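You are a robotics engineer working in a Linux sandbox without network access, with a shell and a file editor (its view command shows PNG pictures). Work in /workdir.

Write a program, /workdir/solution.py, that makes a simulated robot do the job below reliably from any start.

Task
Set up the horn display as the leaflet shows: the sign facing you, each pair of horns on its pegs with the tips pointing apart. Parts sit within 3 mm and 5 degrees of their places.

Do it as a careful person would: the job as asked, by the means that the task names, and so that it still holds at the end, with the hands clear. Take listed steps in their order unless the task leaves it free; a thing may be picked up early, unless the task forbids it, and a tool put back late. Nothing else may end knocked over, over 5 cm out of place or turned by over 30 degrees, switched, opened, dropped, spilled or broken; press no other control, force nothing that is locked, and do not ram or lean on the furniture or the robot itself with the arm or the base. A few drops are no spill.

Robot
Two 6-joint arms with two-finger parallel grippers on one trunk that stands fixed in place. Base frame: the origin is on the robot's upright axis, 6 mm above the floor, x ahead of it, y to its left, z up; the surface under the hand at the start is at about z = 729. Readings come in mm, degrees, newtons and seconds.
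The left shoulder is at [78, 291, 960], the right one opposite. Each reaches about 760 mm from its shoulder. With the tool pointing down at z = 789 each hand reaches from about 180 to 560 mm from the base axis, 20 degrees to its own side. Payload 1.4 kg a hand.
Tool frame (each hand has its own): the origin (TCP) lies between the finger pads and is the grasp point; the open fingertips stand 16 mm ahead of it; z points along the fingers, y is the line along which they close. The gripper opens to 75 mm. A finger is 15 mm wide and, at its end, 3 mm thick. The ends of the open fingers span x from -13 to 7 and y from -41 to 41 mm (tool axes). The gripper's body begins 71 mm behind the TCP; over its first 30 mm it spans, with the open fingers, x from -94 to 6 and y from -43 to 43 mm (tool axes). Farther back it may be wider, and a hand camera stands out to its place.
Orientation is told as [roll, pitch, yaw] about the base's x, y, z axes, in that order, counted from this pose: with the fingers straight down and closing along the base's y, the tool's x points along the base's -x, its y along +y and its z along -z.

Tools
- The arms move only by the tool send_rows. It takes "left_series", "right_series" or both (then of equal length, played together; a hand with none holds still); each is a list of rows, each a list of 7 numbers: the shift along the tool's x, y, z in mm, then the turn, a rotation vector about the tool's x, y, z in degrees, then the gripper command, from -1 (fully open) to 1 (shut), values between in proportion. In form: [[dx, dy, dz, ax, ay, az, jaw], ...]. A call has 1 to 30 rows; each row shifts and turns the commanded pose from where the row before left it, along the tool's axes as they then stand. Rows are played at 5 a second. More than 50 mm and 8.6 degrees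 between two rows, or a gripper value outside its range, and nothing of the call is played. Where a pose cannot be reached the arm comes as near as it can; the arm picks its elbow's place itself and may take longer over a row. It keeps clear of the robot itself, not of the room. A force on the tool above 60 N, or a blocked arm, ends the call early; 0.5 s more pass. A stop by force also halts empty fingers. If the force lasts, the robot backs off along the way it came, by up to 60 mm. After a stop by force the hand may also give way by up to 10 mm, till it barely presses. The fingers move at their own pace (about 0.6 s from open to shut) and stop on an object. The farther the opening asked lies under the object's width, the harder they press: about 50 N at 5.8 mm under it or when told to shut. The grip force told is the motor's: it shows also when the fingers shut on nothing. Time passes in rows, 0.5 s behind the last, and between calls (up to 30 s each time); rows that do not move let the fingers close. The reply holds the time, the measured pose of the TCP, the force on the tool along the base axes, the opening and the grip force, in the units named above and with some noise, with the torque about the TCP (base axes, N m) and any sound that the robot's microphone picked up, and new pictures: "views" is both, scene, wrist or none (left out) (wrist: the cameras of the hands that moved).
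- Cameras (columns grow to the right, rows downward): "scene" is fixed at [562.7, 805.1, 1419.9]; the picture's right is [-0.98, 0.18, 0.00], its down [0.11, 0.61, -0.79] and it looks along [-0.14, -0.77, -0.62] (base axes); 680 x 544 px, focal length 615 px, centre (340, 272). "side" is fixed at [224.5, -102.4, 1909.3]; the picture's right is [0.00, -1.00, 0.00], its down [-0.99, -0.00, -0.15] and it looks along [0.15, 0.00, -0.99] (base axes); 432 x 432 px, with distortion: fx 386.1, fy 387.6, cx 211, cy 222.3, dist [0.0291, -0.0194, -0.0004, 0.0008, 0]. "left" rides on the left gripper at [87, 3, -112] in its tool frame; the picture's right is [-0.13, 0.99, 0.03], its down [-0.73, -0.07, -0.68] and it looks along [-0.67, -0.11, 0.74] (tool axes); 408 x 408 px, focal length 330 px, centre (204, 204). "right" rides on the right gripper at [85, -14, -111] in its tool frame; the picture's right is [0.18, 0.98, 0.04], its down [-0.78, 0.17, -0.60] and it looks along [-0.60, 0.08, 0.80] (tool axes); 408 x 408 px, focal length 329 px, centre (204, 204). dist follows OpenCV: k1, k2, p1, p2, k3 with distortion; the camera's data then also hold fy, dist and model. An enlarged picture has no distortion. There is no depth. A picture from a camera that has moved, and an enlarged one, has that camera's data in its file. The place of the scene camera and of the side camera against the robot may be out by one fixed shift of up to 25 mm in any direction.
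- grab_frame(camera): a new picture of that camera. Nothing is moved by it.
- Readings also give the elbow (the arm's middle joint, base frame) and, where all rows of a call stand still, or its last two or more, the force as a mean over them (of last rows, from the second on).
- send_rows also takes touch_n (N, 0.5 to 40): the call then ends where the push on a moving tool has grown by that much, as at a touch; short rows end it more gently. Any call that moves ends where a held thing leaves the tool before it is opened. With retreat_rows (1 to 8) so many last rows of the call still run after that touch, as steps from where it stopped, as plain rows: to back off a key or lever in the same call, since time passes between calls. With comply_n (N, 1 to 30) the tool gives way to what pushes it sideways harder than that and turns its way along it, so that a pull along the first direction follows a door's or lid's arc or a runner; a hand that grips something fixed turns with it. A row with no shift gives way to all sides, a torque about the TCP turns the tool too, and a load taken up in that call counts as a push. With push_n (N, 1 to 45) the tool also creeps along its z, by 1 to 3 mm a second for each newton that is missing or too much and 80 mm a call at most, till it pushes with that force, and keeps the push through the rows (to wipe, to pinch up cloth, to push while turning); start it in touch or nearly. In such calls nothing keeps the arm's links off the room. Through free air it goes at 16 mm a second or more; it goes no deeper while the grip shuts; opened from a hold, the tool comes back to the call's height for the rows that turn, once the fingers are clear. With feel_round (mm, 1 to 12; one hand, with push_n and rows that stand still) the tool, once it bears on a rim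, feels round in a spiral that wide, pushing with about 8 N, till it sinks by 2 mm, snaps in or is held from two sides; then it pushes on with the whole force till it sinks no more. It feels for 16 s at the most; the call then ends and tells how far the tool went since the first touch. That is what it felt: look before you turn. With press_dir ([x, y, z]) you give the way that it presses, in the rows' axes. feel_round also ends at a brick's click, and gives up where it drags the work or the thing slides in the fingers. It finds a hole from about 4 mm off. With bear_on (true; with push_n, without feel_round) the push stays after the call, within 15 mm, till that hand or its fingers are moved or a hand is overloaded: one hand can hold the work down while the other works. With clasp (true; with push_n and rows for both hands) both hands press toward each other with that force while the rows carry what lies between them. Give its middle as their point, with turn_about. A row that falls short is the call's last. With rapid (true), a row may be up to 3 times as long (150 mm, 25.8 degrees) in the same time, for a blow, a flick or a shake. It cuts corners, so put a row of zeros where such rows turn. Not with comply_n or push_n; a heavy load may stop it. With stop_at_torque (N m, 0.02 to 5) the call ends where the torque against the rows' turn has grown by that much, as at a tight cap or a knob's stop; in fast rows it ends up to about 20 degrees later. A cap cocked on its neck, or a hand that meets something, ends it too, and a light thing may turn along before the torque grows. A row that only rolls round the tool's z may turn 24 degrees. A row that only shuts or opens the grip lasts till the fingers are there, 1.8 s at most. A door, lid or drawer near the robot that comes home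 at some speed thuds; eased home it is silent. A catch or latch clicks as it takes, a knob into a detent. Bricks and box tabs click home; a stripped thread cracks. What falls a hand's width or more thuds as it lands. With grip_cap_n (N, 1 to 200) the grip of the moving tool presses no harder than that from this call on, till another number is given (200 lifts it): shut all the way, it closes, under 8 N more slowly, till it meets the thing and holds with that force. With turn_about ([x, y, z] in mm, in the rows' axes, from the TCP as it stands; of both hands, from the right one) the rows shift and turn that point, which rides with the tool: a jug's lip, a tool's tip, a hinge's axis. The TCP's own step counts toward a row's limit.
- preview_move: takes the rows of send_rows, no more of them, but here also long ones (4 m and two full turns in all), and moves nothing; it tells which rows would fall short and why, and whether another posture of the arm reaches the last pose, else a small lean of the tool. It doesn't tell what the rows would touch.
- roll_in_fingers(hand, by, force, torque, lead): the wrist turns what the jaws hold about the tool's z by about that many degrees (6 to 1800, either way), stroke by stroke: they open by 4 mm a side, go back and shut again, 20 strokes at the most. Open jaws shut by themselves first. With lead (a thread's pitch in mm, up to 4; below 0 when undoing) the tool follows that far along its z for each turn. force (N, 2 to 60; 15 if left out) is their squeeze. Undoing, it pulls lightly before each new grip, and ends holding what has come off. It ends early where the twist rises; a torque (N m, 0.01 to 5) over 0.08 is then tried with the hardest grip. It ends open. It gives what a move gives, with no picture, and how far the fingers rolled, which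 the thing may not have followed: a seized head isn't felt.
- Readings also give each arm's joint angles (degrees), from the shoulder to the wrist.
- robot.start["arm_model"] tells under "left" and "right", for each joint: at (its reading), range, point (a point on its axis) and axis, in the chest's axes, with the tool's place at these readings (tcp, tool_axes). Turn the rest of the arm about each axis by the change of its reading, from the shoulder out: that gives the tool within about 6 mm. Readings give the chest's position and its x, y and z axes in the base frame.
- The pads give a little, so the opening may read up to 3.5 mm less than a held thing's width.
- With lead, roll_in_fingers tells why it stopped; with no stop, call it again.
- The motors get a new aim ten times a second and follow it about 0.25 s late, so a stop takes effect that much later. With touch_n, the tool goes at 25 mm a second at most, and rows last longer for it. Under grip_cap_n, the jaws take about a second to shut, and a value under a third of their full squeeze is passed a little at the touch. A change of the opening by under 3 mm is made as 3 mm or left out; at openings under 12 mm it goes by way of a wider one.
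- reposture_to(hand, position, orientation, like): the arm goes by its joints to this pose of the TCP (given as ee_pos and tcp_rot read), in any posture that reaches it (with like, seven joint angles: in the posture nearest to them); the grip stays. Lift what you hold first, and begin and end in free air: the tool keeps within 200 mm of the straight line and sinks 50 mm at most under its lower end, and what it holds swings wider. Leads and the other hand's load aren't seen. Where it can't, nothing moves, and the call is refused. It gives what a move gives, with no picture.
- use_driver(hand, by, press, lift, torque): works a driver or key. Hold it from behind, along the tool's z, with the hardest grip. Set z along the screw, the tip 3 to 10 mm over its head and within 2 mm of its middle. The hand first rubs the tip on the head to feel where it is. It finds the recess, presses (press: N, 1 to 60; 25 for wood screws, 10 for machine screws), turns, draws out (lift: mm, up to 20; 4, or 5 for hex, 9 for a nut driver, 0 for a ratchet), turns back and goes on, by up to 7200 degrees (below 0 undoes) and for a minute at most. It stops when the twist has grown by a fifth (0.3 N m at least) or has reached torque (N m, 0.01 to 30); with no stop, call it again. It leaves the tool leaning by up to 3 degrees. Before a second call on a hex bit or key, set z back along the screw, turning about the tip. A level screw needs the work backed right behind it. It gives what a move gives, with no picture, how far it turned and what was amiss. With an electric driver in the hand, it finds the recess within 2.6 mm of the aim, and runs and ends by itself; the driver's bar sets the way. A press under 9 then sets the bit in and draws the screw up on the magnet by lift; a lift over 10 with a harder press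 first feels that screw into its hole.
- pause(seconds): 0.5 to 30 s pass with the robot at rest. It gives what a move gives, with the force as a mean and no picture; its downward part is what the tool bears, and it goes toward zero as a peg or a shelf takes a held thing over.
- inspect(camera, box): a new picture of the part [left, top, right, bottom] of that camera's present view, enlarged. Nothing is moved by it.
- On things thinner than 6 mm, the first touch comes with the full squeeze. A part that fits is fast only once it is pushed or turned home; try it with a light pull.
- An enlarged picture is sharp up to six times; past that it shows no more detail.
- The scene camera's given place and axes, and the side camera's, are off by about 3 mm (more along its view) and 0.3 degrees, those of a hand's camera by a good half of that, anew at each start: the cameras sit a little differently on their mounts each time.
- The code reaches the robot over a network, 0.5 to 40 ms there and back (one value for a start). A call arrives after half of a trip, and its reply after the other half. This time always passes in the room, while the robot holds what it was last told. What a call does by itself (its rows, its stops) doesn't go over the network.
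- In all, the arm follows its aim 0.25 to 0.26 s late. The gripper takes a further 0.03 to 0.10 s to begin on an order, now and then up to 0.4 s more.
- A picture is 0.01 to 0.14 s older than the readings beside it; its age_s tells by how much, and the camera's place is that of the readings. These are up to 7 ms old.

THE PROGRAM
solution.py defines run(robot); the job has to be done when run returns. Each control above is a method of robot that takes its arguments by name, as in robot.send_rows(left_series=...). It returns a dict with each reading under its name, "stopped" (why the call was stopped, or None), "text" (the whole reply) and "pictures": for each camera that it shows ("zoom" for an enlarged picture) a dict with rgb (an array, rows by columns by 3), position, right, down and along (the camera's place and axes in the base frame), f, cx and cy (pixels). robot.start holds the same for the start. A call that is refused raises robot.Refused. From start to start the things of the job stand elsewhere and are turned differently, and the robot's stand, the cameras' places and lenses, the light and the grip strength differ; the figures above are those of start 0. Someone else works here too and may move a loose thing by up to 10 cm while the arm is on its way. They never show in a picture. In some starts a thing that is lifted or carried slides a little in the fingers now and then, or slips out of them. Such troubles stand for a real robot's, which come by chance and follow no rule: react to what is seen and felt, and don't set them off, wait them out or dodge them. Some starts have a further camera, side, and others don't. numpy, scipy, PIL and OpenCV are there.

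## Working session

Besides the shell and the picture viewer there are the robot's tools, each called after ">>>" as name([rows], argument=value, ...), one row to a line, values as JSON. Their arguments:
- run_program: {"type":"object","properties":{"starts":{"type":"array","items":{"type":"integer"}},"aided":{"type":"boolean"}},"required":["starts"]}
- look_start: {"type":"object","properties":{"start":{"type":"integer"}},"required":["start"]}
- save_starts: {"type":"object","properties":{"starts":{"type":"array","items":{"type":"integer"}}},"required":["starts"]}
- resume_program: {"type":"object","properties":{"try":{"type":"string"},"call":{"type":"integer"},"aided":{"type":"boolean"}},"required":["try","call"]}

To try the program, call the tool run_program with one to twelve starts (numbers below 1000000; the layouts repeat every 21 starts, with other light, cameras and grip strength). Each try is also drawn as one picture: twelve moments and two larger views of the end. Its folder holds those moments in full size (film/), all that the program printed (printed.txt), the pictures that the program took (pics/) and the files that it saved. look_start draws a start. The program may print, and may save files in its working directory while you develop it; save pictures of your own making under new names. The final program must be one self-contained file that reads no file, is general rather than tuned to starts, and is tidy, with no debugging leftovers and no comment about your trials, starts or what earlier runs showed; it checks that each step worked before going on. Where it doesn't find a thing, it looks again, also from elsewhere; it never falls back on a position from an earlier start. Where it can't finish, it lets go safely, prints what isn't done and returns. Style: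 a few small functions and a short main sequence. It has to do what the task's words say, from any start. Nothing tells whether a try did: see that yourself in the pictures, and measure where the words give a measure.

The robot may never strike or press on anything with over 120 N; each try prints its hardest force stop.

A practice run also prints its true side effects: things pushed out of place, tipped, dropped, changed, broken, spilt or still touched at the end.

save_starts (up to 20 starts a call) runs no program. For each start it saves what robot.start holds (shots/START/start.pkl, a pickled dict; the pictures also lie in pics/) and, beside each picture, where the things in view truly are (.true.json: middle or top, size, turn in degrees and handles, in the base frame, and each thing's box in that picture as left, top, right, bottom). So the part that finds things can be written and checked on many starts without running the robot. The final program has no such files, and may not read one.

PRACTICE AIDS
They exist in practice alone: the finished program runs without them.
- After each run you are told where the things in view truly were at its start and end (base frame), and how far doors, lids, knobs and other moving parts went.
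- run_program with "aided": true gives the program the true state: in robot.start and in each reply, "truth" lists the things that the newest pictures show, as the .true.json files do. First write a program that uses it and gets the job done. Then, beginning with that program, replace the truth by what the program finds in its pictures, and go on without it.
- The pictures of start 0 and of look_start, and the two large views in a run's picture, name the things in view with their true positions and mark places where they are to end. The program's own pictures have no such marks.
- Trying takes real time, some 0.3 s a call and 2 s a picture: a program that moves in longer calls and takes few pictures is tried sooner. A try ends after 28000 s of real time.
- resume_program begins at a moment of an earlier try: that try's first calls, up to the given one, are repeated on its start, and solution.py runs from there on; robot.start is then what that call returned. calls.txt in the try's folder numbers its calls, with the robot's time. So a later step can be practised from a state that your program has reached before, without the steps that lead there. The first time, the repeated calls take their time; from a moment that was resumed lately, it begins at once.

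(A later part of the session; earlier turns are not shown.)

```bash
cd /workdir && cat src/head.py src/geom.py src/kin.py src/shapes.py
```

```text
import collections
import contextlib
import functools
import itertools

import cv2
import numpy as np
from scipy import ndimage, optimize
from scipy.interpolate import CubicSpline
from scipy.spatial import ConvexHull
from scipy.spatial.transform import Rotation

# ---------------------------------------------------------------- geometry
X, Y, Z = np.eye(3)
DOWN = np.diag([-1.0, 1.0, -1.0])


def unit(v):
    v = np.asarray(v, float)
    return v / np.maximum(np.linalg.norm(v, axis=-1, keepdims=True), 1e-12)


def norm(v):
    return np.linalg.norm(v, axis=-1)


def rot(vector):
    """Rotation matrix (or matrices) of a rotation vector in degrees."""
    return Rotation.from_rotvec(np.asarray(vector, float), degrees=True).as_matrix()


def rotvec(R):
    return Rotation.from_matrix(R[..., :3, :3]).as_rotvec(degrees=True)


def pose(p=(0, 0, 0), R=np.eye(3)):
    p, R = np.asarray(p, float), np.asarray(R, float)
    T = np.zeros(np.broadcast_shapes(p.shape[:-1], R.shape[:-2]) + (4, 4))
    T[..., :3, :3], T[..., :3, 3], T[..., 3, 3] = R, p, 1
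    return T


def turn(vector):
    return pose(R=rot(vector))


def inv(T):
    R = np.swapaxes(T[..., :3, :3], -1, -2)
    return pose(-(R @ T[..., :3, 3:])[..., 0], R)


def apply(T, points):
    """Points (n, 3) carried by one pose or by each of many."""
    return np.asarray(points, float) @ np.swapaxes(T[..., :3, :3], -1, -2) + (
        T[:3, 3] if T.ndim == 2 else T[..., None, :3, 3])


def step(v):
    """The pose of a shift (mm) and a turn (degrees) given as six numbers."""
    return pose(v[..., :3], rot(v[..., 3:]))


def offset(A, B):
    """The six numbers that lead from pose A to pose B, in A's axes."""
    D = inv(A) @ B
    return np.concatenate([D[..., :3, 3], rotvec(D)], -1)


def between(A, B, t):
    return A @ step(np.multiply.outer(t, offset(A, B)))


def heading(T):
    return np.degrees(np.arctan2(T[..., 1, 0], T[..., 0, 0]))


def wrap(angle):
    return (angle + 180) % 360 - 180

# ---------------------------------------------------------------- kinematics
SHOULDER = {"left": np.array([60.0, 300.0, 960.0]), "right": np.array([60.0, -300.0, 960.0])}
LINKS = np.array([[0, 0, 0], [20, 0, 0], [0, 0, 264], [245, 0, 60], [0, 0, -74], [0, 0, 0.0]])
FLANGE = pose([-44, 0, -166.3], DOWN)
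AXES = (2, 1, 1, 1, 0, 2)
LOW = np.array([-148, -88, -70, -178, -88, -118.0])
HIGH = np.array([148, 118, 85, -2, 88, 118.0])


def joints_of(hand, reading):
    """Joint readings as turns about AXES, zero with the forearm level and the tool down."""
    q, sign = reading[hand + "_joint angles"], 1 if hand == "left" else -1
    return np.array([-sign * q[0], q[1], q[3] - 90, q[4] - 90, sign * (q[5] - 90), sign * q[6]])


def frames(hand, q):
    """The frames of the six links and of the tool, for one or many postures."""
    q = np.radians(q)
    T, out = pose(SHOULDER[hand]), []
    for j, axis in enumerate(AXES):
        a, b = (axis + 1) % 3, (axis + 2) % 3
        J = np.broadcast_to(pose(LINKS[j]), q.shape[:-1] + (4, 4)).copy()
        J[..., a, a] = J[..., b, b] = np.cos(q[..., j])
        J[..., b, a] = np.sin(q[..., j])
        J[..., a, b] = -J[..., b, a]
        T = T @ J
        out.append(T)
    return out + [T @ FLANGE]


def solve_arm(hand, T):
    """Joint angles for tool poses, and by how many mm the arm could still stretch."""
    F = T @ inv(FLANGE)
    w = F[..., :3, 3] - SHOULDER[hand]
    q1 = np.arctan2(w[..., 1], w[..., 0])
    out = np.stack([np.cos(q1), np.sin(q1), 0 * q1], -1)
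    across = np.stack([-np.sin(q1), np.cos(q1), 0 * q1], -1)
    up = F[..., :3, 2]
    side = np.einsum("...i,...ij->...j", across, F[..., :3, :3])
    pitch = np.arctan2((up * out).sum(-1), up[..., 2])
    q5, q6 = -np.arcsin(np.clip(side[..., 2], -1, 1)), np.arctan2(side[..., 0], side[..., 1])
    r = np.hypot(w[..., 0], w[..., 1]) - LINKS[1, 0] - LINKS[4, 2] * np.sin(pitch)
    h = w[..., 2] - LINKS[4, 2] * np.cos(pitch)
    upper, fore, d = norm(LINKS[2]), norm(LINKS[3]), np.hypot(r, h)
    bend = np.arccos(np.clip((d * d - upper ** 2 - fore ** 2) / (2 * upper * fore), -1, 1))
    q2 = np.arctan2(r, h) - np.arctan2(fore * np.sin(bend), upper + fore * np.cos(bend))
    q3 = bend - np.arctan2(LINKS[3, 0], LINKS[3, 2])
    q = np.degrees(np.stack([q1, q2, q3, pitch - q2 - q3, q5, q6], -1))
    return q, upper + fore - d

# ---------------------------------------------------------------- shapes
SPHERE = unit([p for p in itertools.product(np.arange(-3.5, 4), repeat=3) if max(map(abs, p)) > 3])


class Shape:
    """A rigid body: convex blocks, sharp edges (point, direction) and round bodies (rings)."""

    def __init__(self, blocks, edges=(), rings=(), rough=0.12):
        self.blocks = [np.asarray(b, float) for b in blocks]
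        self.edges = np.reshape(edges, (-1, 6))
        self.rings = np.reshape(rings, (-1, 8))
        self.corners, self.rough = np.vstack(self.blocks), rough
        self.middle = (self.corners.min(0) + self.corners.max(0)) / 2
        self.radius = norm(self.corners - self.middle).max()
        planes = [np.unique(ConvexHull(b).equations.round(4), axis=0) for b in self.blocks]
        most = max(map(len, planes))
        self.planes = np.array([np.resize(p, (most, 4)) for p in planes], np.float32)

    def __add__(self, other):
        return Shape(self.blocks + other.blocks, np.vstack([self.edges, other.edges]),
                     np.vstack([self.rings, other.rings]))

    def scaled(self, k):
        return Shape([b * k for b in self.blocks], self.edges * [k, k, k, 1, 1, 1],
                     self.rings * ([k] * 4 + [1] * 4), self.rough)

    def outline(self, eye):
        """Points and directions of the edges and of the round bodies' contours, seen from eye."""
        if not len(self.rings):
            return self.edges
        centre, radius, axis, slope = np.split(self.rings, [3, 4, 7], 1)
        sight = eye - centre
        u = unit(np.cross(axis, sight))
        v = np.cross(u, axis)
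        cos = (radius + (sight * axis).sum(1, keepdims=True) * slope) / (sight * v).sum(1, keepdims=True)
        found = [self.edges]
        for sign in (-1, 1):
            out = cos * v + sign * np.sqrt(np.maximum(1 - cos * cos, 0)) * u
            found.append(np.hstack([centre + radius * out, unit(axis + slope * out)])[abs(cos[:, 0]) < 1])
        return np.vstack(found)

    def hides(self, eye, points, grow):
        """Which points the body, grown by so many mm, hides from eye."""
        rays = points - eye
        along = np.clip(rays @ (self.middle - eye) / (rays * rays).sum(1), 0, 1)
        hidden = norm(eye + along[:, None] * rays - self.middle) < self.radius + 2 * abs(grow)
        if hidden.any():
            normals = self.planes[..., :3]
            gap = (grow - self.planes[..., 3] - normals @ eye).astype(np.float32)[..., None]
            rate = normals @ rays[hidden].T.astype(np.float32) + np.float32(1e-6)
            with np.errstate(divide="ignore", invalid="ignore"):
                t = gap / rate
            enter, leave = np.where(rate < 0, t, 0).max(1), np.where(rate >= 0, t, 1).min(1)
            hidden[hidden] = (np.maximum(enter, 0) < np.minimum(leave, 1)).any(0)
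        return hidden

    def distance(self, points):
        """A lower bound of the points' distance from the body, negative inside."""
        return (self.planes[..., :3] @ points.T.astype(np.float32) + self.planes[..., 3:]).max(1).min(0)

    def sketches(self):
        """A fixed number of visible outline points for each direction of SPHERE."""
        sketches = []
        for eye in self.middle + 500 * SPHERE:
            points = self.outline(eye)
            hidden = self.hides(eye, points[:, :3], -0.05)
            points = points[~hidden | hidden.all()]
            sketches.append(points[np.linspace(0, len(points) - 1, int(self.radius / 2) + 6).astype(int)])
        return np.array(sketches)

    def balls(self):
        """Balls (centre, radius) along the body's edges and through its inside."""
        grid = self.middle + box(*[np.arange(-160, 161, 20)] * 3)
        inside = np.column_stack([grid, -self.distance(grid)])
        edges = self.edges[::3, :4] * [1, 1, 1, 0]
        return np.vstack([edges, self.rings[4::3, :4], self.rings[-1:, :4], inside[inside[:, 3] > 0]])


def box(x, y, z):
    return np.array(list(itertools.product(x, y, z)), float)


def line(a, b, spacing=4.0):
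    a, b = np.asarray(a, float), np.asarray(b, float)
    n = int(max(2, min(norm(b - a) / spacing * 2, 6 * np.sqrt(norm(b - a)) / spacing)))
    return np.hstack([a + np.outer((np.arange(n) + 0.5) / n, b - a), np.tile(unit(b - a), (n, 1))])


def loop(corners, spacing=4.0):
    return np.vstack([line(a, b, spacing) for a, b in zip(corners, np.roll(corners, -1, 0))])


def prism(polygon, axis, low, high):
    """The edges of a polygon drawn out along an axis."""
    near, far = (np.insert(np.array(polygon, float), axis, level, 1) for level in (low, high))
    return np.vstack([loop(near), loop(far)] + [line(a, b) for a, b in zip(near, far)])


def rectangle(x, y):
    return [(x[0], y[0]), (x[1], y[0]), (x[1], y[1]), (x[0], y[1])]


def circle(centre, radius, n, axis=Z):
    angle = np.arange(n)[:, None] * 2 * np.pi / n
    u = unit(np.cross(Y, axis))
    out, along = np.cos(angle) * u + np.sin(angle) * Y, np.cos(angle) * Y - np.sin(angle) * u
    return np.hstack([centre + radius * out, along])


def tube(centres, radii):
    """Rings round a centre line: centre, radius, axis, taper."""
    run = np.gradient(centres, axis=0)
    return np.column_stack([centres, radii, unit(run), np.gradient(radii) / norm(run)])


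def span(middle, size):
    return middle - size / 2, middle + size / 2


# The kit's proportions in mm; the common scale of a kit is measured.
LENGTH, BASE_DEPTH, BASE_HEIGHT = 288.0, 187.9, 17.3
SLOT_X, SLOT_Y, SIDE_THICK = 26.0, 126.7, 8.6
ROW_X, STEP_Z, PEG_Y = (-68.9, -15.4, 38.3), (34.5, 77.7), (84.6, 34.5, -34.5, -84.6)
SHELF_WIDTH, SHELF_THICK, PEG_HEIGHT, PEG_RADIUS = 49.9, 8.6, 10.4, 2.7
NOTCH_X, NOTCH_Z, POST_TOP = 52.6, 121.1, 144.0
SIGN_THICK, SIGN_HEIGHT, SIGN_CUT = 5.75, 72.0, 9.3
MAT_DEPTH, MAT_THICK, PLAN_AT, PLAN_SCALE = 19.2, 10.6, (65.0, -125.0, 0.0), 0.475
HORN_HEIGHT = 64.7
HORN_LEAN = (0.0, 0.0, 0.77, 2.73, 5.83, 10.1, 15.66, 22.46)
HORN_GIRTH = (15.6, 14.93, 13.72, 11.85, 9.67, 6.94, 3.98, 0.65)


def pegs(x):
    rims = [circle((x, y, PEG_HEIGHT), PEG_RADIUS, 6) for y in PEG_Y]
    rings = [tube(np.array([(x, y, z) for z in (2.5, 5, 7.5)]), np.full(3, PEG_RADIUS)) for y in PEG_Y]
    return Shape([np.vstack([r[:, :3], r[:, :3] * [1, 1, 0]]) for r in rims], np.vstack(rims), np.vstack(rings))


def board(depth, thickness, hole_x, hole_width):
    """A level board with a hole near each end; its frame lies in its top."""
    x, y = span(0, depth), span(0, LENGTH)
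    holes = [loop(np.insert(rectangle(hole_x, span(side * SLOT_Y, hole_width)), 2, 0, 1)) for side in (-1, 1)]
    return Shape([box(x, y, (-thickness, 0))], np.vstack([prism(rectangle(x, y), 2, -thickness, 0)] + holes))


def side_shape():
    """The stepped side, post toward +x; its frame lies where its tenon begins."""
    y, end, post, riser, tenon = span(0, SIDE_THICK), 66.2, 39.2, -14.5, span(0, 67.2)
    notch, (low, high), tab = span(NOTCH_X, 6.5), STEP_Z, 9.2
    a, b = (span(x - SLOT_X, 23.0) for x in ROW_X[1:])
    turns = [(-end, 0), (tenon[0], -14.4), (tenon[1], 0), (end, POST_TOP), (notch[1], NOTCH_Z),
             (notch[0], POST_TOP), (post, high), (b[1], high + tab), (b[0], high), (riser, low),
             (a[1], low + tab), (a[0], low)]
    polygon = [p for (x, z), (_, before) in zip(turns, np.roll(turns, 1, 0)) for p in ((x, before), (x, z))]
    blocks = [(tenon, (-14.4, 5)), ((-end, end), (0, low)), ((riser, end), (0, high)), (a, (0, low + tab)),
              (b, (0, high + tab)), ((post, end), (0, NOTCH_Z)), ((post, notch[0]), (0, POST_TOP)),
              ((notch[1], end), (0, POST_TOP))]
    return Shape([box(x, y, z) for x, z in blocks], prism(polygon, 1, *y))


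def sign_shape():
    """The sign, lettering toward -x; its frame lies in the middle of its lower edge."""
    x, y = span(0, SIGN_THICK), span(0, LENGTH)
    cuts = [p for a, b in (span(-SLOT_Y, 10.6), span(SLOT_Y, 10.6))
            for p in ((a, 0), (a, SIGN_CUT), (b, SIGN_CUT), (b, 0))]
    polygon = [(y[0], 0)] + cuts + [(y[1], 0), (y[1], SIGN_HEIGHT), (y[0], SIGN_HEIGHT)]
    blocks = [box(x, y, (SIGN_CUT, SIGN_HEIGHT))] + [
        box(x, (polygon[i][0], polygon[i + 1][0]), (0, SIGN_HEIGHT)) for i in (0, 4, 8)]
    return Shape(blocks, prism(polygon, 0, *x))


def base_shape():
    return board(BASE_DEPTH, BASE_HEIGHT, span(SLOT_X, 68.0), 9.35) + pegs(ROW_X[0])


def shelf_shape():
    return board(SHELF_WIDTH, SHELF_THICK, span(0, 23.9), 9.35) + pegs(0)


def horn_line(t):
    """Centres and radii of the horn, from its foot (0) to its tip (1), which leans toward +x."""
    lean, girth = CubicSpline(np.linspace(0, 1, len(HORN_LEAN)), [HORN_LEAN, HORN_GIRTH], 1)(t)
    return np.column_stack([lean, 0 * t, HORN_HEIGHT * t]), girth


def horn_shape():
    rings = tube(*horn_line(np.linspace(0, 1, 37)))
    rings[0, 4:7] = Z
    hoops = [circle(r[:3], 0.96 * r[3] - 0.2, 10, r[4:7])[:, :3] for r in rings[::6]]
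    tip = [*(rings[-1, :3] + 0.3 * rings[-1, 4:7]), *Y]
    return Shape([np.vstack(pair) for pair in zip(hoops, hoops[1:])],
                 np.vstack([circle(np.zeros(3), rings[0, 3], 40), tip]), rings[1:], 0.3)


def mat_shape():
    x, y = span(0, 315), span(0, 806)
    return Shape([box(x, y, (-MAT_THICK, 0))], prism(rectangle(x, y), 2, -MAT_THICK, 0), rough=0.8)


def plan_shape():
    """The leaflet's drawing of the display from above, in the same axes as the display."""
    x, y = span(0, BASE_DEPTH), span(0, LENGTH)
    horns = [circle((row, peg, 0), HORN_GIRTH[0], 8) for row in ROW_X for peg in PEG_Y]
    outline = loop(np.insert(rectangle(x, y), 2, 0, 1), 2)
    return Shape([box(x, y, (-2, 0))], np.vstack([outline] + horns), rough=0.6).scaled(PLAN_SCALE)


def leaflet_shape():
    """The leaflet, +x up its face from the middle of its foot."""
    x, y = (0, 298), span(0, 418)
    outline = loop(np.insert(rectangle(x, y), 2, 0, 1), 3)
    return Shape([box(x, y, (-6, 0))], np.vstack([outline, plan_shape().edges + [*PLAN_AT, 0, 0, 0]]), rough=0.6)


def kit_shape(kind, scale):
    makers = {"base": base_shape, "side": side_shape, "shelf": shelf_shape, "sign": sign_shape, "horn": horn_shape}
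    return makers[kind]().scaled(scale)


class Frame:
    """Something with a pose, given in its parent's frame or else in the robot's."""

    def __init__(self, T, shape=None, parent=None, kind=""):
        self.T, self.shape, self.parent, self.kind, self.colour = T, shape, parent, kind, ""

    @property
    def world(self):
        return self.parent.world @ self.T if self.parent else self.T

    @property
    def middle(self):
        return apply(self.world, self.shape.middle)

    @property
    def corners(self):
        return apply(self.world, self.shape.corners)

    def rides_on(self, other):
        return self is other or bool(self.parent and self.parent.rides_on(other))

    def attach(self, parent):
        self.T, self.parent = inv(parent.world) @ self.world if parent else self.world, parent
```

```bash
cd /workdir && cat src/vision.py src/hand.py
```

```text
# ---------------------------------------------------------------- measuring in pictures
def camera_pose(picture):
    u, _, v = np.linalg.svd(np.array([picture["right"], picture["down"], picture["along"]]).T)
    return pose(picture["position"], u @ v)


class View:
    """One picture, the frame of its camera, and the robot's parts that may hide things in it."""

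    def __init__(self, picture, camera, screens=()):
        self.rgb, self.camera, self.screens = picture["rgb"], camera, list(screens)
        self.f, self.centre = picture["f"], np.array([picture["cx"], picture["cy"]]) - 0.5
        self.size = np.array(self.rgb.shape[1::-1])

    @property
    def eye(self):
        return self.camera.world[:3, 3]

    def project(self, points):
        v = apply(inv(self.camera.world), points)
        return v[..., :2] / np.maximum(v[..., 2:], 1e-3) * self.f + self.centre

    def rays(self, pixels):
        v = (np.asarray(pixels) - self.centre) / self.f
        return np.concatenate([v, np.ones_like(v[..., :1])], -1) @ self.camera.world[:3, :3].T

    def window(self, points):
        """The box round the points that is worth enlarging: six times at most, all without points."""
        low, high = 0 * self.size, self.size
        if points is not None:
            pixels = np.clip(self.project(points), 0, self.size)
            half = self.size * np.clip((np.ptp(pixels, axis=0) / self.size).max() + 0.06, 1 / 6, 1) / 2
            middle = np.clip((pixels.min(0) + pixels.max(0)) / 2, half, self.size - half)
            low, high = middle - half, middle + half
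        return [round(float(edge)) for edge in (*low, *high)]

    def sees(self, points, things, own=None):
        """Which points lie in the picture with nothing before them."""
        pixels, eye = self.project(points), self.eye
        seen = ((pixels > 2) & (pixels < self.size - 3)).all(1)
        for thing in self.screens + list(things):
            back = inv(thing.world)
            grow = -0.05 if thing is own else 2.0 if thing in self.screens else 0.3
            seen[seen] = ~thing.shape.hides(apply(back, eye), apply(back, points[seen]), grow)
        return seen

    def sample(self, pixels, image=None):
        flat = np.clip(pixels, -9, 9999).astype(np.float32).reshape(-1, 2)
        grid = np.resize(flat, (len(flat) // 1000 + 1, 1000, 2))
        image = self.rgb if image is None else image
        out = cv2.remap(image, grid, None, cv2.INTER_LINEAR, borderMode=cv2.BORDER_REPLICATE)
        return out.reshape((-1,) + image.shape[2:])[:len(flat)].reshape(pixels.shape[:-1] + image.shape[2:])


CONTRAST = np.array([[0.33, 0.33, 0.33], [1.0, -1.0, 0.0], [0.5, 0.5, -1.0]], np.float32).T


def edge_peaks(view, pixels, normals, per_mm, reach, keep=5):
    """Offsets and strengths (0 to 1) of the clearest edges along each normal."""
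    stride = max(1.0, reach / 40)
    offsets = np.arange(-int(reach / stride) - 3, int(reach / stride) + 4) * stride
    along = normals[:, ::-1] * [1, -1] * np.clip(0.6 * per_mm, 1, 2)[:, None]
    taps = pixels[:, None] + offsets[:, None] * normals[:, None]
    profile = sum(view.sample(taps + along[:, None] * d).astype(np.float32) for d in range(-2, 3)) / 5
    slope = norm(ndimage.gaussian_filter1d(np.log(profile + 25) @ CONTRAST, 0.9, axis=1, order=1))
    before, mid, after = slope[:, 1:-3], slope[:, 2:-2], slope[:, 3:-1]
    peak = np.where((mid > before) & (mid >= after), mid, 0)
    place = offsets[2:-2] + stride * 0.5 * (after - before) / np.maximum(2 * mid - before - after, 1e-6)
    peak[peak < 0.4 * ndimage.maximum_filter1d(peak, 7, axis=1)] = 0
    best = np.argsort(-peak, 1)[:, :keep]
    peak = np.take_along_axis(peak, best, 1) ** 2
    noise = max(0.006, 2.5 * np.median(slope)) ** 2
    return np.where(peak > 0, np.take_along_axis(place, best, 1), 0), peak / (peak + noise)


def edge_terms(view, thing, scene, free, wide, slack):
    """For the thing's visible edge points: how they shift with the free frames, and edges nearby."""
    W, C = thing.world, view.camera.world
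    local = thing.shape.outline(apply(inv(W), view.eye))
    points = apply(W, local[:, :3])
    seen = view.sees(points, scene if thing in scene else [thing, *scene], thing)
    seen &= norm(np.cross(unit(points - view.eye), local[:, 3:] @ W[:3, :3].T)) > 0.2
    if not seen.any():
        return None
    points = points[seen]
    pixels = view.project(points)
    normals = unit(view.project(points + 0.1 * local[seen, 3:] @ W[:3, :3].T) - pixels)[:, ::-1] * [1, -1]
    per_mm = view.f / ((points - view.eye) @ C[:3, 2])
    pull = np.column_stack([normals, -(normals * (pixels - view.centre)).sum(1) / view.f])
    pull = per_mm[:, None] * pull @ C[:3, :3].T
    columns = []
    for frame, sigma in free.items():
        F = frame.world
        force = pull @ F[:3, :3] * (thing.rides_on(frame) - view.camera.rides_on(frame))
        columns.append(np.hstack([force, np.radians(np.cross(apply(inv(F), points), force))]) * sigma)
    J = np.hstack(columns)
    reach = min(5 + wide * np.percentile(norm(J), 90), 120)
    return (J, *edge_peaks(view, pixels, normals, per_mm, reach), np.hypot(0.5, max(thing.shape.rough, slack) * per_mm))


def best_guess(J, places, strengths, noise, guesses, moved, widths):
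    """Draw each guess to the nearest edges; returns the best, how firm it is, and how well each point then fits."""
    J, places, strengths, noise = (a.astype(np.float32) for a in (J, places.T, strengths.T, noise))
    for width in widths:
        spread = 1.5 * noise + np.float32(width) * norm(J)
        miss = (places[:, None] - guesses.astype(np.float32) @ J.T) / spread
        match = strengths[:, None] * np.exp(-0.5 * np.minimum(miss * miss, 30))
        total = match.sum(0) + 1e-9
        weight = total / (total + 0.3) / spread ** 2 / 2
        aim = (match * places[:, None]).sum(0) / total
        firmness = J.T * weight[:, None] @ J
        guesses = np.linalg.solve(firmness + np.eye(J.shape[1]), ((weight * aim) @ J - moved)[..., None])[..., 0]
    met = match.max(0)
    best = np.argmax(met.sum(1) - ((guesses + moved) ** 2).sum(1))
    return guesses[best], firmness[best], met[best]


def wide_guess(terms, tries, random):
    guesses = random.normal(size=(tries, terms[0].shape[1])) * (np.arange(tries) > 0)[:, None]
    return best_guess(*terms, guesses, 0, (0.5, 0.3, 0.2, 0.1, 0.05, 0.02, 0))


def guess_in_turn(groups, tries, random):
    """Match one thing in one picture after the other, each within the room that the earlier ones leave."""
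    size = groups[0][0].shape[1]
    mean, room = np.zeros(size), np.eye(size)
    for J, places, *others in sorted(groups, key=lambda group: -len(group[0]) * random.uniform(1, 3)):
        guess, firmness, met = wide_guess((J @ room, places - (J @ mean)[:, None], *others), tries, random)
        if met.sum() > 0.35 * len(met) + 3:
            gains, ways = np.linalg.eigh(firmness)
            mean, room = mean + room @ guess, room @ ways / np.sqrt(1 + abs(gains) / 20)
    return mean


def fit(views, things, free, scene=(), tries=24, slack=0.0):
    """Move the free frames, each within about its six sigmas, till the things' edges meet the pictures'.

    Returns for each thing the share of its visible edge points that were met, and their number.
    """
    start, random = {frame: frame.T for frame in free}, np.random.default_rng(0)
    moved = np.zeros(6 * len(free))
    for wide, widths in ((2.5, (0.04, 0.02, 0)), (0.3, (0.04, 0.02, 0.01, 0)), (0, (0, 0, 0))):
        found = [(i, edge_terms(view, thing, scene, free, wide, slack))
                 for view in views for i, thing in enumerate(things)]
        groups = [group for _, group in found if group]
        if not groups:
            return np.zeros((len(things), 2))
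        terms, guesses = [np.concatenate(column) for column in zip(*groups)], [0 * moved]
        if wide > 1:
            guesses = [wide_guess(terms, tries, random)[0]]
            guesses += [guess_in_turn(groups, tries, random) for _ in range(3 * (len(free) > 1 < tries))]
        guess, _, met = best_guess(*terms, np.array(guesses), moved, widths)
        moved += guess
        for (frame, sigma), change in zip(free.items(), moved.reshape(-1, 6)):
            frame.T = start[frame] @ step(change * sigma)
    owner = np.concatenate([np.full(len(group[0]), i) for i, group in found if group])
    count = np.bincount(owner, minlength=len(things))
    return np.column_stack([np.bincount(owner, met, len(things)) / np.maximum(count, 1), count])


def loose(mm, degrees):
    return np.array([mm] * 3 + [degrees] * 3, float)



# ---------------------------------------------------------------- searching in pictures
def edge_maps(view, scene, level, spread):
    """For eight directions of an edge: how much more clearly than usual one runs near each pixel.

    Pixels where the level is hidden by the scene tell nothing, nor does the picture's rim.
    """
    image = cv2.GaussianBlur(np.log(view.rgb + np.float32(25)) @ CONTRAST, (0, 0), 0.9)
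    dy, dx = np.gradient(image, axis=(0, 1))
    xx, xy, yy = (np.einsum("ijk,ijk->ij", a, b) for a, b in ((dx, dx), (dx, dy), (dy, dy)))
    power, angle = xx + yy, np.arctan2(2 * xy, xx - yy)
    strength = power / (power + 7 * np.exp(cv2.blur(np.log(power + 2e-6), (41, 41))))
    strength *= power > 0.6 * cv2.dilate(power, np.ones((3, 3)))
    pixels = np.stack(np.meshgrid(*(np.arange(3, size, 6) for size in view.size)), -1)
    rays = view.rays(pixels.reshape(-1, 2))
    depths = (level - view.eye[2]) / np.minimum(rays[:, 2], -0.05)
    free = view.sees(view.eye + rays * depths[:, None], scene) & (depths < 3.5 * view.f)
    free = cv2.resize(free.reshape(pixels.shape[:2]).astype(np.float32), tuple(view.size))
    free[[0, -1]] = free[:, [0, -1]] = 0
    wide = int(np.clip(round(spread * view.f / np.median(depths)), 1, 12))
    maps = []
    for direction in np.arange(8, dtype=np.float32) * np.float32(np.pi / 4):
        near = strength * np.maximum(np.cos(angle - direction), 0) ** 3
        near = cv2.blur(cv2.dilate(near, np.ones((wide | 1,) * 2)), (wide + 1 | 1,) * 2)
        maps.append((120 * free * (near - cv2.blur(near, (10 * wide + 11,) * 2))).astype(np.int8))
    return np.array(maps), free > 0.5


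def score_tile(view, maps, free, shape, stances, spots):
    """For each stance at each of some close spots: how much of its outline meets edges, and is in sight."""
    T = inv(view.camera.world) @ pose(spots.mean(0)) @ stances
    local = shape.sketches[np.argmax(unit(inv(T)[:, :3, 3] - shape.middle) @ SPHERE.T, 1)]
    points = apply(T, local[..., :3])
    across = np.cross(points, local[..., 3:] @ np.swapaxes(T[:, :3, :3], 1, 2))
    direction = np.round(np.arctan2(across[..., 1], across[..., 0]) * 8 / np.pi).astype(np.int32) % 8
    shifts = ((spots - spots.mean(0)) @ view.camera.world[:3, :3]).astype(np.float32)
    x, y, z = (points[..., i, None].astype(np.float32) + shifts[:, i] for i in range(3))
    gain = np.float32(view.f) / np.maximum(z, 1)
    column, row = (np.clip(v * gain + np.float32(c + 0.5), 0, int(n) - 1).astype(np.int32)
                   for v, c, n in zip((x, y), view.centre, view.size))
    pixels = row * free.shape[1] + column
    hits = maps.take(direction[..., None] * free.size + pixels).sum(1, dtype=np.int16) / 120
    return np.array([hits, free.take(pixels).sum(1, dtype=np.int16)]) / pixels.shape[1]


def search(views, shape, stances, tiles, scene=(), spread=4.0, most=8, variants=1):
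    """Poses at which the pictures seem to show the shape, the likeliest first."""
    height = apply(stances, [shape.middle])[:, 0, 2].mean() + 8
    totals = np.zeros((len(tiles), 2, len(stances), tiles.shape[1]), np.float16)
    for view in views:
        maps, free = edge_maps(view, scene, tiles[..., 2].mean() + height, spread)
        in_sight = view.sample(view.project(tiles + height * Z), free.view(np.uint8)).mean(1) > 0.15
        for i in np.flatnonzero(in_sight | (len(views) == 1)):
            totals[i] += score_tile(view, maps, free, shape, stances, tiles[i])
    found = []
    vacant = clearance(np.insert(tiles + 8 * Z, 3, 8, 2)[:, :, None], scene, 1.0) > 0
    for spots, (met, seen), allowed in zip(tiles, totals, vacant):
        scores = met / (seen + 2) * allowed
        for i in np.argsort(-scores.max(1))[:variants]:
            found.append((scores[i].max(), pose(spots[scores[i].argmax()]) @ stances[i]))
    return [T for _, T in sorted(found, key=lambda pair: -pair[0])[:most]]


def tiling(frame, x, y, pitch):
    """Spots so far apart over a rectangle in a frame, in square tiles of nine by nine."""
    side = 9 * pitch
    axes = [(a + b) / 2 + (np.arange(n) - (n - 1) / 2) * side for a, b in (x, y) for n in [int((b - a) / side) + 1]]
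    spots = box(*axes, [0])[:, None] + pitch * box(range(-4, 5), range(-4, 5), [0])
    return apply(frame, spots)


def spun(stances, headings):
    """Each stance turned about the vertical to each heading."""
    return (turn(np.outer(headings, Z))[:, None] @ np.reshape(stances, (-1, 4, 4))).reshape(-1, 4, 4)

# ---------------------------------------------------------------- the robot's own body
# Levels of a finger along the tool's z: its back edge (x), its inner and its outer face (y).
FINGER = np.array([(13.7, -4.2, 0, 2.9), (0, -19.2, 0.6, 5.3), (-15, -31.6, 1.3, 8.3), (-34, -48.2, 2.3, 16.7),
                   (-44, -68, 2.8, 22), (-54, -94, 3.3, 26), (-72, -94, 3.5, 27)], float)
FINGER_FRONT, FULL_OPEN = 6.5, 75.0
LIMBS = {1: Shape([box((-40, 40), (-42, 42), (0, 300))]), 2: Shape([box((-30, 280), (-42, 42), (20, 95))]),
         3: Shape([box((-35, 100), (-40, 40), (-108, 30))])}
LIMB_BALLS = {1: [(0, 0, z, 55) for z in (150, 210, 270)], 2: [(x, 0, 58, 52) for x in (45, 95, 145, 195, 245)],
              3: [(0, 0, -74, 46), (70, 0, -74, 46), (60, 0, -25, 46)]}
LIMB_BALL_COUNT, UPPER_ARM_GIRTH = sum(map(len, LIMB_BALLS.values())), 57.0
CAMERA_BODY = Shape([box((-13, 13), (-13, 13), (-24, -3))])


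@functools.lru_cache(maxsize=None)
def hand_shape(opening):
    blocks, edges = [box((-94, 9), (-46, 46), (-92, -62)), box((-74, -14), (-28, 28), (-200, -90))], []
    for side in (-1, 1):
        levels = [box((back, FINGER_FRONT), side * (opening / 2 + np.array(faces)), [z]) for z, back, *faces in FINGER]
        blocks += [np.vstack(pair) for pair in zip(levels, levels[1:])]
        edges += [line(a[i], b[i], 2) for a, b in zip(levels[:3], levels[1:]) for i in (0, 3)]
        edges += [line(*levels[0][pair], 2) for pair in ([0, 2], [2, 3])]
    return Shape(blocks, np.vstack(edges), rough=0.3)


def hand_balls(lens):
    """Balls that fill the shut hand: centre, radius, and the way each goes as the jaws open."""
    balls = [(x, y, -77, 21, 0) for x in (-78, -55, -30, -8) for y in (-30, 0, 30)]
    balls += [(-44, 0, z, 36, 0) for z in (-110, -140)] + [(*lens + (6, 0, -7), 22, 0)]
    balls += [(x, lens[1] / 2, -120, 12, 0) for x in (0, 20, 40, 60)]
    for z in (14.4, 9, 3, -4, -12, -21, -32, -44, -57):
        back, inner, outer = (np.interp(-z, -FINGER[:, 0], column) for column in FINGER.T[1:])
        radius = (outer - inner) / 2 + 0.02 * (16 - z)
        for x in np.linspace(back + radius - 2, FINGER_FRONT - radius, int((9 - back) / (4 + radius)) + 1):
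            balls += [(x, side * (inner + radius), z, radius, side) for side in (-1, 1)]
    return np.array(balls, float)


def carried(T, balls):
    """Balls (centre, radius) carried by one pose or by each of many."""
    centres = apply(T, balls[..., :3])
    return np.concatenate([centres, np.broadcast_to(balls[..., 3:4], centres.shape[:-1] + (1,))], -1)


def clearance(balls, obstacles, far=30.0):
    """The least gap, up to far, between each group of balls and the obstacles."""
    flat = balls.reshape(-1, 4).astype(np.float32)
    centres, radii = flat[:, :3].copy(), flat[:, 3].copy()
    squares, gaps = (centres * centres).sum(1), np.full(len(flat), far)
    for obstacle in obstacles:
        W, shape = obstacle.world, obstacle.shape
        middle = apply(W, shape.middle).astype(np.float32)
        near = np.flatnonzero(squares - centres @ (2 * middle) + middle @ middle < (radii + float(shape.radius + far)) ** 2)
        for part in np.array_split(near, len(near) // 4000 + 1) if len(near) else ():
            gaps[part] = np.minimum(gaps[part], shape.distance(apply(inv(W), centres[part])) - radii[part])
    return gaps.reshape(balls.shape[:-1]).min(-1)
```

```bash
cd /workdir && cat src/arm.py src/cell.py
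```

```text
# ---------------------------------------------------------------- one arm
# How far an arm may differ from its readings: joint zeros, sag, the tool's seat, the shoulder's seat.
FLAW_SIZES = np.array([[0.7, 0.7, 0.7, 3, 3, 3], [0, 0.04, 0.08, 0.25, 0.3, 0],
                       [1.5, 1.5, 1.5, 0.25, 0.25, 0.25], [2, 2, 2, 0.3, 0.3, 0.3]])
HOME = np.array([0.0, 5, 13, -18, 0, 0])
HOME_LEVERS = (frames("left", HOME + np.eye(6))[-1] - frames("left", HOME)[-1])[:, :3, 3]


def shifting(q, shift):
    """The joint turns that shift the tool a little without turning it, as far as the elbow allows."""
    a, cos, sin = np.moveaxis(np.radians(q), -1, 0), np.cos, np.sin
    pitch, bend = a[1] + a[2] + a[3], a[2] + np.arctan2(LINKS[3, 0], LINKS[3, 2])
    lean, length, lever = a[1] + 0.49 * bend, 516 * cos(bend / 2), 258 * sin(bend / 2)
    swing = (shift[1] * cos(a[0]) - shift[0] * sin(a[0])) / np.maximum(20 + length * sin(lean) - 74 * sin(pitch), 60)
    roll = -swing * cos(pitch) / np.maximum(cos(a[4]), 0.2)
    tip = roll * sin(a[4])
    out = shift[0] * cos(a[0]) + shift[1] * sin(a[0]) + 74 * tip * cos(pitch)
    up = shift[2] - 74 * tip * sin(pitch)
    nod = (out * cos(lean) - up * sin(lean)) / np.maximum(length, 60)
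    fold = -(out * sin(lean) + up * cos(lean)) * lever / np.maximum(lever, 100) ** 2
    return np.degrees(np.stack([swing, nod - 0.49 * fold, fold, tip - nod - 0.51 * fold, swing * sin(pitch), roll], -1))


def joint_errors(q, flaws):
    """By how much the joints differ from their readings, which are right for the tool's place at home."""
    a = np.radians(q)
    pitch = a[..., 1:4].sum(-1)
    wrist = -np.sin(pitch) * (1 + 0.7 * np.cos(a[..., 4]))
    elbow = wrist + 5.5 * np.cos(a[..., 1] + a[..., 2] - 0.25)
    loads = [0 * pitch, elbow + 9 * np.sin(a[..., 1]), elbow, wrist, -0.75 * np.sin(a[..., 4]) * np.cos(pitch), 0 * pitch]
    return flaws[0] + flaws[1] * np.stack(loads, -1) + shifting(q, -flaws[0] @ HOME_LEVERS)


def shoulder_error(hand, flaws):
    return pose(SHOULDER[hand]) @ step(flaws[3]) @ pose(-SHOULDER[hand])


def true_frames(hand, q, flaws):
    seat = shoulder_error(hand, flaws)
    *links, tool = (seat @ T for T in frames(hand, q + joint_errors(q, flaws)))
    return links + [tool @ step(flaws[2])]


class Trouble(Exception):
    """A step did not work out."""


class Arm:
    """An arm with its readings, its measured flaws, its camera and what it holds."""

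    def __init__(self, robot, hand):
        self.robot, self.hand, self.held, self.jaw = robot, hand, None, FULL_OPEN
        self.flaws, self.bias = np.zeros((4, 6)), np.eye(4)
        self.read(robot.start)
        self.aim = self.sensed
        self.mount = self.told_mount = inv(self.sensed) @ camera_pose(robot.start["pictures"][hand])
        self.hand_balls = hand_balls(self.mount[:3, 3])
        self.rest = np.array([20.0 if hand == "left" else -20.0, -18, 8, -5, 0, 0])

    def read(self, reply):
        turned = Rotation.from_euler("xyz", reply[self.hand + "_tcp_rot"], degrees=True).as_matrix()
        self.posture, self.opening = joints_of(self.hand, reply), reply[self.hand + "_grip_width"]
        self.sense(pose(reply[self.hand + "_ee_pos"], turned @ DOWN))

    def sense(self, sensed):
        """Renew the tool's frame from a reading of its pose."""
        self.sensed = sensed
        self.modelled = self.corrected(sensed, self.posture, self.flaws)
        self.tool = Frame(self.modelled @ self.bias, hand_shape(round(self.opening)))
        if self.held:
            self.held.parent = self.tool

    def locate(self, T):
        """Take it that the tool truly has this pose, and errs alike nearby."""
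        self.bias = inv(self.modelled) @ T
        self.sense(self.sensed)

    def corrected(self, sensed, q, flaws):
        return sensed @ inv(frames(self.hand, q)[-1]) @ true_frames(self.hand, q, flaws)[-1]

    def reach(self, T):
        """The joint readings at which the tool truly has these poses, and the room to the limits."""
        true, room = solve_arm(self.hand, inv(shoulder_error(self.hand, self.flaws)) @ T
                               @ inv(step(self.flaws[2]) @ self.bias))
        q = true - self.flaws[0]
        for _ in range(4):
            q = true - joint_errors(q, self.flaws)
        return q, np.minimum(room, np.minimum(q - LOW, HIGH - q).min(-1))

    def hand_parts(self, T=None, opening=FULL_OPEN):
        """The hand and its camera, where they are now or at another pose."""
        tool = self.tool if T is None else Frame(T, hand_shape(round(min(opening, FULL_OPEN))))
        return [tool, Frame(self.mount, CAMERA_BODY, tool)]

    def parts(self, q=None, opening=FULL_OPEN):
        """The arm's bodies, where they are now or in another posture."""
        links = true_frames(self.hand, self.posture if q is None else q, self.flaws)
        return self.hand_parts(None if q is None else links[-1], opening) + [Frame(links[j], shape) for j, shape in LIMBS.items()]

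    def rest_toward(self, point):
        """Let the arm rest, from now on, with its camera on a point."""
        x, y, _ = point - SHOULDER[self.hand]
        self.rest = np.array([np.degrees(np.arctan2(y, x)), -17, 14, -6, 0, 0])

    def opened(self, opening):
        return self.hand_balls[:, :4] + np.multiply.outer(opening / 2, np.outer(self.hand_balls[:, 4], (0, 1, 0, 0)))

    def balls(self, q, opening, load=None):
        """Balls that fill the arm and its load in each posture."""
        links = true_frames(self.hand, q, self.flaws)
        tool = links[-1] @ self.bias
        groups = [carried(links[j], np.array(balls, float)) for j, balls in LIMB_BALLS.items()]
        groups += [carried(tool, self.opened(np.minimum(opening, FULL_OPEN)))]
        return np.concatenate(groups + ([carried(tool @ load.T, load.shape.balls)] if load else []), -2)

    def gaps(self, q, balls, obstacles, far=30.0):
        """How far each of the arm's balls is from the obstacles and, beyond the wrist, from the upper arm."""
        local = apply(inv(frames(self.hand, q)[1]), balls[..., :3])
        own = norm(local - np.clip(local, 0, LINKS[2])) - balls[..., 3] - UPPER_ARM_GIRTH
        own[..., :LIMB_BALL_COUNT] = far
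        return np.minimum(own, clearance(balls[..., None, :], obstacles, far))

    @property
    def lag(self):
        """How far the tool stands off its command."""
        return self.sensed[:3, 3] - self.aim[:3, 3]

    def send(self, steps, **options):
        """Play steps of the tool."""
        rows = [[*map(float, row), float(1 - 2 * self.jaw / FULL_OPEN)] for row in steps]
        for first in range(0, len(rows), 30):
            reply = self.robot.send_rows(**{self.hand + "_series": rows[first:first + 30]}, **options)
            self.read(reply)
            self.aim = functools.reduce(np.matmul, step(steps[first:first + 30]), self.aim)
            if reply["stopped"] or "out of reach" in reply["text"]:
                self.aim = self.sensed
                log('STOP', reply["stopped"], reply["text"][-400:])
                raise Trouble(f"the {self.hand} arm was stopped ({reply['stopped'] or 'out of reach'})")

    def follow(self, postures, paces):
        """Go through closely spaced postures, at so many mm a row."""
        poses = frames(self.hand, postures)[-1]
        moves = offset(poses[:-1], poses[1:])
        rows = np.max([norm(moves[:, :3]) / paces[1:], norm(moves[:, 3:]) / np.minimum(paces[1:] / 3, 7.6),
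                       abs(np.diff(postures, axis=0)).max(1) / 11], 0)
        clock = np.concatenate([[0], np.cumsum(rows + 1e-6)])
        ticks = np.linspace(0, clock[-1], int(clock[-1]) + 2)
        poses = frames(self.hand, np.column_stack([np.interp(ticks, clock, q) for q in postures.T]))[-1]
        poses = poses @ step(np.linspace(offset(poses[0], self.aim), 0, len(poses)))
        self.send(offset(poses[:-1], poses[1:]))

    def slide(self, T, pace=15.0, **options):
        """Go straight to a pose nearby, at so many mm a row."""
        here, there = frames(self.hand, self.reach(np.array([self.tool.T, T]))[0])[-1]
        move = offset(here, there)
        rows = int(max(norm(move[:3]) / pace, norm(move[3:]) / min(pace / 3, 8))) + 1
        poses = between(here, there, np.linspace(0, 1, rows + 1))
        self.send(offset(poses[:-1], poses[1:]), **options)

    def set_jaw(self, opening, **options):
        self.jaw = min(opening, FULL_OPEN)
        self.send(np.zeros((1, 6)), **options)

# ---------------------------------------------------------------- the workplace
class Cell:
    """The robot and all that is known about its surroundings."""

    def __init__(self, robot):
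        self.robot, self.random = robot, np.random.default_rng(1)
        self.arms = [Arm(robot, hand) for hand in SHOULDER]
        self.cameras = {name: camera_pose(picture) for name, picture in robot.start["pictures"].items()
                        if name not in SHOULDER}
        stand = Shape([box((-300, 175), (-447, 447), (768, 872)), box((-300, 122), (-400, 400), (0, 912)),
                       box((-160, 45), (-70, 70), (0, 2000))])
        self.fixtures = [Frame(np.eye(4), stand)]
        self.unknown = [Frame(np.eye(4), Shape([box((0, 1200), (-1200, 1200), (0, 925)),
                                                box((640, 1200), (-1200, 1200), (0, 1010))]))]
        self.things, self.mounted, self.base, self.mat, self.scale = [], [], None, None, 1.0
        self.bare_spots, self.mishaps, self.last_grips = np.zeros((0, 3)), [], {}

    def other(self, arm):
        return self.arms[arm is self.arms[0]]

    def nearer_arm(self, point):
        return min(self.arms, key=lambda arm: norm(point - SHOULDER[arm.hand]))

    def shape(self, kind):
        return kit_shape(kind, round(self.scale, 4))

    def grounded(self, points):
        """The points let down onto the bench, the mat, the base or a mounted shelf."""
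        spots = points.reshape(-1, 3) * [1, 1, 0] + (self.mat.world[2, 3] - MAT_THICK * self.scale) * Z
        for top in [self.mat] + [thing for thing in self.mounted if thing.kind in ("base", "shelf")]:
            spots[top.shape.distance(apply(inv(top.world), spots) * [1, 1, 0] - Z) < 0, 2] = top.world[2, 3]
        return spots.reshape(points.shape)

    def others(self, thing):
        return [other for other in self.things if other is not thing]

    def obstacles(self, thing=None):
        return self.others(thing) + self.fixtures + self.unknown

    def blank_view(self, source):
        """What an arm's camera, or a fixed one of this name, would now have before it."""
        fixed = source in self.cameras
        camera = Frame(self.cameras[source]) if fixed else Frame(source.mount, parent=source.tool)
        return View(self.robot.start["pictures"][source if fixed else source.hand], camera,
                    [part for arm in self.arms for part in arm.parts()])

    def view(self, source, points=None):
        """A new picture, enlarged round the points if there are any."""
        fixed, window = source in self.cameras, self.blank_view(source).window(points)
        picture = self.robot.inspect(camera=source if fixed else source.hand, box=window)["pictures"]["zoom"]
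        if not fixed:
            source.sense(camera_pose(picture) @ inv(source.told_mount))
        blank = self.blank_view(source)
        return View(picture, blank.camera, blank.screens)


class Router:
    """Finds a way between two postures that keeps the arm and its load clear of everything."""

    LEVERS = np.array([9, 9, 7, 5, 4, 4])

    def __init__(self, cell, arm, goal):
        self.arm, self.random, self.ends = arm, cell.random, np.array([arm.posture, goal])
        self.obstacles = cell.obstacles(arm.held) + cell.other(arm).parts()
        self.end_balls = arm.balls(self.ends, arm.opening, arm.held)
        self.end_gaps = arm.gaps(self.ends, self.end_balls, self.obstacles)
        if self.end_gaps[1].min() < -6:
            raise Trouble("there is no room for the arm")

    def leg(self, a, b):
        """Closely spaced postures from a to b, their gaps, and how many in a row are wide enough."""
        postures = np.linspace(a, b, int(norm((b - a) * self.LEVERS) / 14) + 3)
        balls = self.arm.balls(postures, self.arm.opening, self.arm.held)
        gaps = self.arm.gaps(postures, balls, self.obstacles)
        floor = np.minimum(self.end_gaps - 1, 1)[:, None]
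        needed = np.minimum((floor + 0.08 * norm(balls - self.end_balls[:, None])).min(0), 18)
        return postures, gaps.min(1), np.append((gaps >= needed).all(1), False).argmin()

    def is_free(self, a, b):
        postures, _, free = self.leg(a, b)
        return free == len(postures)

    def branch(self, path):
        """The path with one more free leg, mostly upward and toward the shoulder."""
        T = true_frames(self.arm.hand, path[-1], self.arm.flaws)[-1] @ self.arm.bias
        ways = [Z, Z, -T[:3, 2], unit(SHOULDER[self.arm.hand] - T[:3, 3])]
        shift = unit(self.random.random(4) ** 2 @ ways + self.random.normal(0, 0.15, 3)) * self.random.uniform(30, 200)
        q, room = self.arm.reach(pose(shift) @ T)
        if room < 2 or self.random.random() < 0.25:
            q = path[-1] + self.random.random(6) * (self.arm.rest - path[-1]) + self.random.normal(0, 10, 6)
        postures, _, free = self.leg(path[-1], np.clip(q, LOW + 2, HIGH - 2))
        return path + [postures[free - 1]] if free > 2 else path

    def find(self):
        trees = [[[end]] for end in self.ends]
        for attempt in range(600):
            tree, facing = trees[attempt % 2], trees[1 - attempt % 2]
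            if attempt:
                tree.append(self.branch(tree[int(len(tree) * self.random.random() ** 2)]))
            nearest = min(facing, key=lambda path: norm((path[-1] - tree[-1][-1]) * self.LEVERS))
            for path in (nearest, facing[-1]):
                if self.is_free(tree[-1][-1], path[-1]):
                    return self.shortened((tree[-1] + path[::-1])[::-1 if attempt % 2 else 1])
        raise Trouble("no free way was found for the arm")

    def shortened(self, stops):
        legs, at = [], 0
        while at < len(stops) - 1:
            to = next(i for i in range(len(stops) - 1, at, -1) if i == at + 1 or self.is_free(stops[at], stops[i]))
            legs.append(self.leg(stops[at], stops[to])[:2])
            at = to
        return map(np.concatenate, zip(*legs))


def travel(cell, arm, goal, short=0):
    """Take the arm to a posture, or so many steps short of it, slowly where it is near things."""
    if abs(goal - arm.posture).max() > 0.7:
        postures, gaps = Router(cell, arm, goal).find()
        paces, end = np.clip(1.6 * ndimage.minimum_filter1d(gaps, 5), 14, 46), len(postures) - short
        if end > 1:
            arm.follow(postures[:end], paces[:end])


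def rest(cell, arm):
    travel(cell, arm, arm.rest)


def face(cell, arm, points, distance, earlier=(), facing=Z):
    """Turn the arm's camera on the points, otherwise than in earlier views; tells whether it could."""
    centre, count, random = points.mean(0), 4000, cell.random
    R = rot(random.uniform(-70, 70, (count, 3)) * [1, 1, 0]) @ rot(np.outer(random.uniform(0, 360, count), Z)) @ DOWN
    stretch = 1 + 0.8 * random.random(count) ** 2
    aims = apply(arm.mount, np.outer(distance * stretch, unit([0, -0.2, 1])))
    T = pose(centre, R) @ pose(-aims)
    postures, room = arm.reach(T)
    cameras = T @ arm.mount
    sights, novelty = unit(cameras[:, :3, 3] - centre), np.full(count, 2.0)
    for view in earlier:
        novelty = np.minimum(novelty, np.minimum(2 * norm(sights - unit(view.eye - centre)), 1)
                             + np.minimum(norm(cameras[:, :3, 0] - view.camera.world[:3, 0]), 1))
    merit = 0.5 * novelty + np.minimum(sights @ facing, 0.8) - 0.6 * stretch - norm(postures - arm.posture) / 900
    order = np.flatnonzero(room > 6)[np.argsort(-merit[room > 6])][:400]
    obstacles = cell.obstacles(arm.held) + cell.other(arm).parts()
    if len(order):
        balls = arm.balls(postures[order], arm.opening, arm.held)
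        order = order[arm.gaps(postures[order], balls, obstacles).min(1) > 22][:30]
    view = cell.blank_view(arm)
    for i in order:
        tool = Frame(T[i], arm.tool.shape)
        view.camera.parent, view.screens = tool, [tool] + obstacles[-5:]
        merit[i] += view.sees(points, cell.things).mean()
    if len(order):
        travel(cell, arm, postures[order[merit[order].argmax()]])
    return len(order) > 0
```

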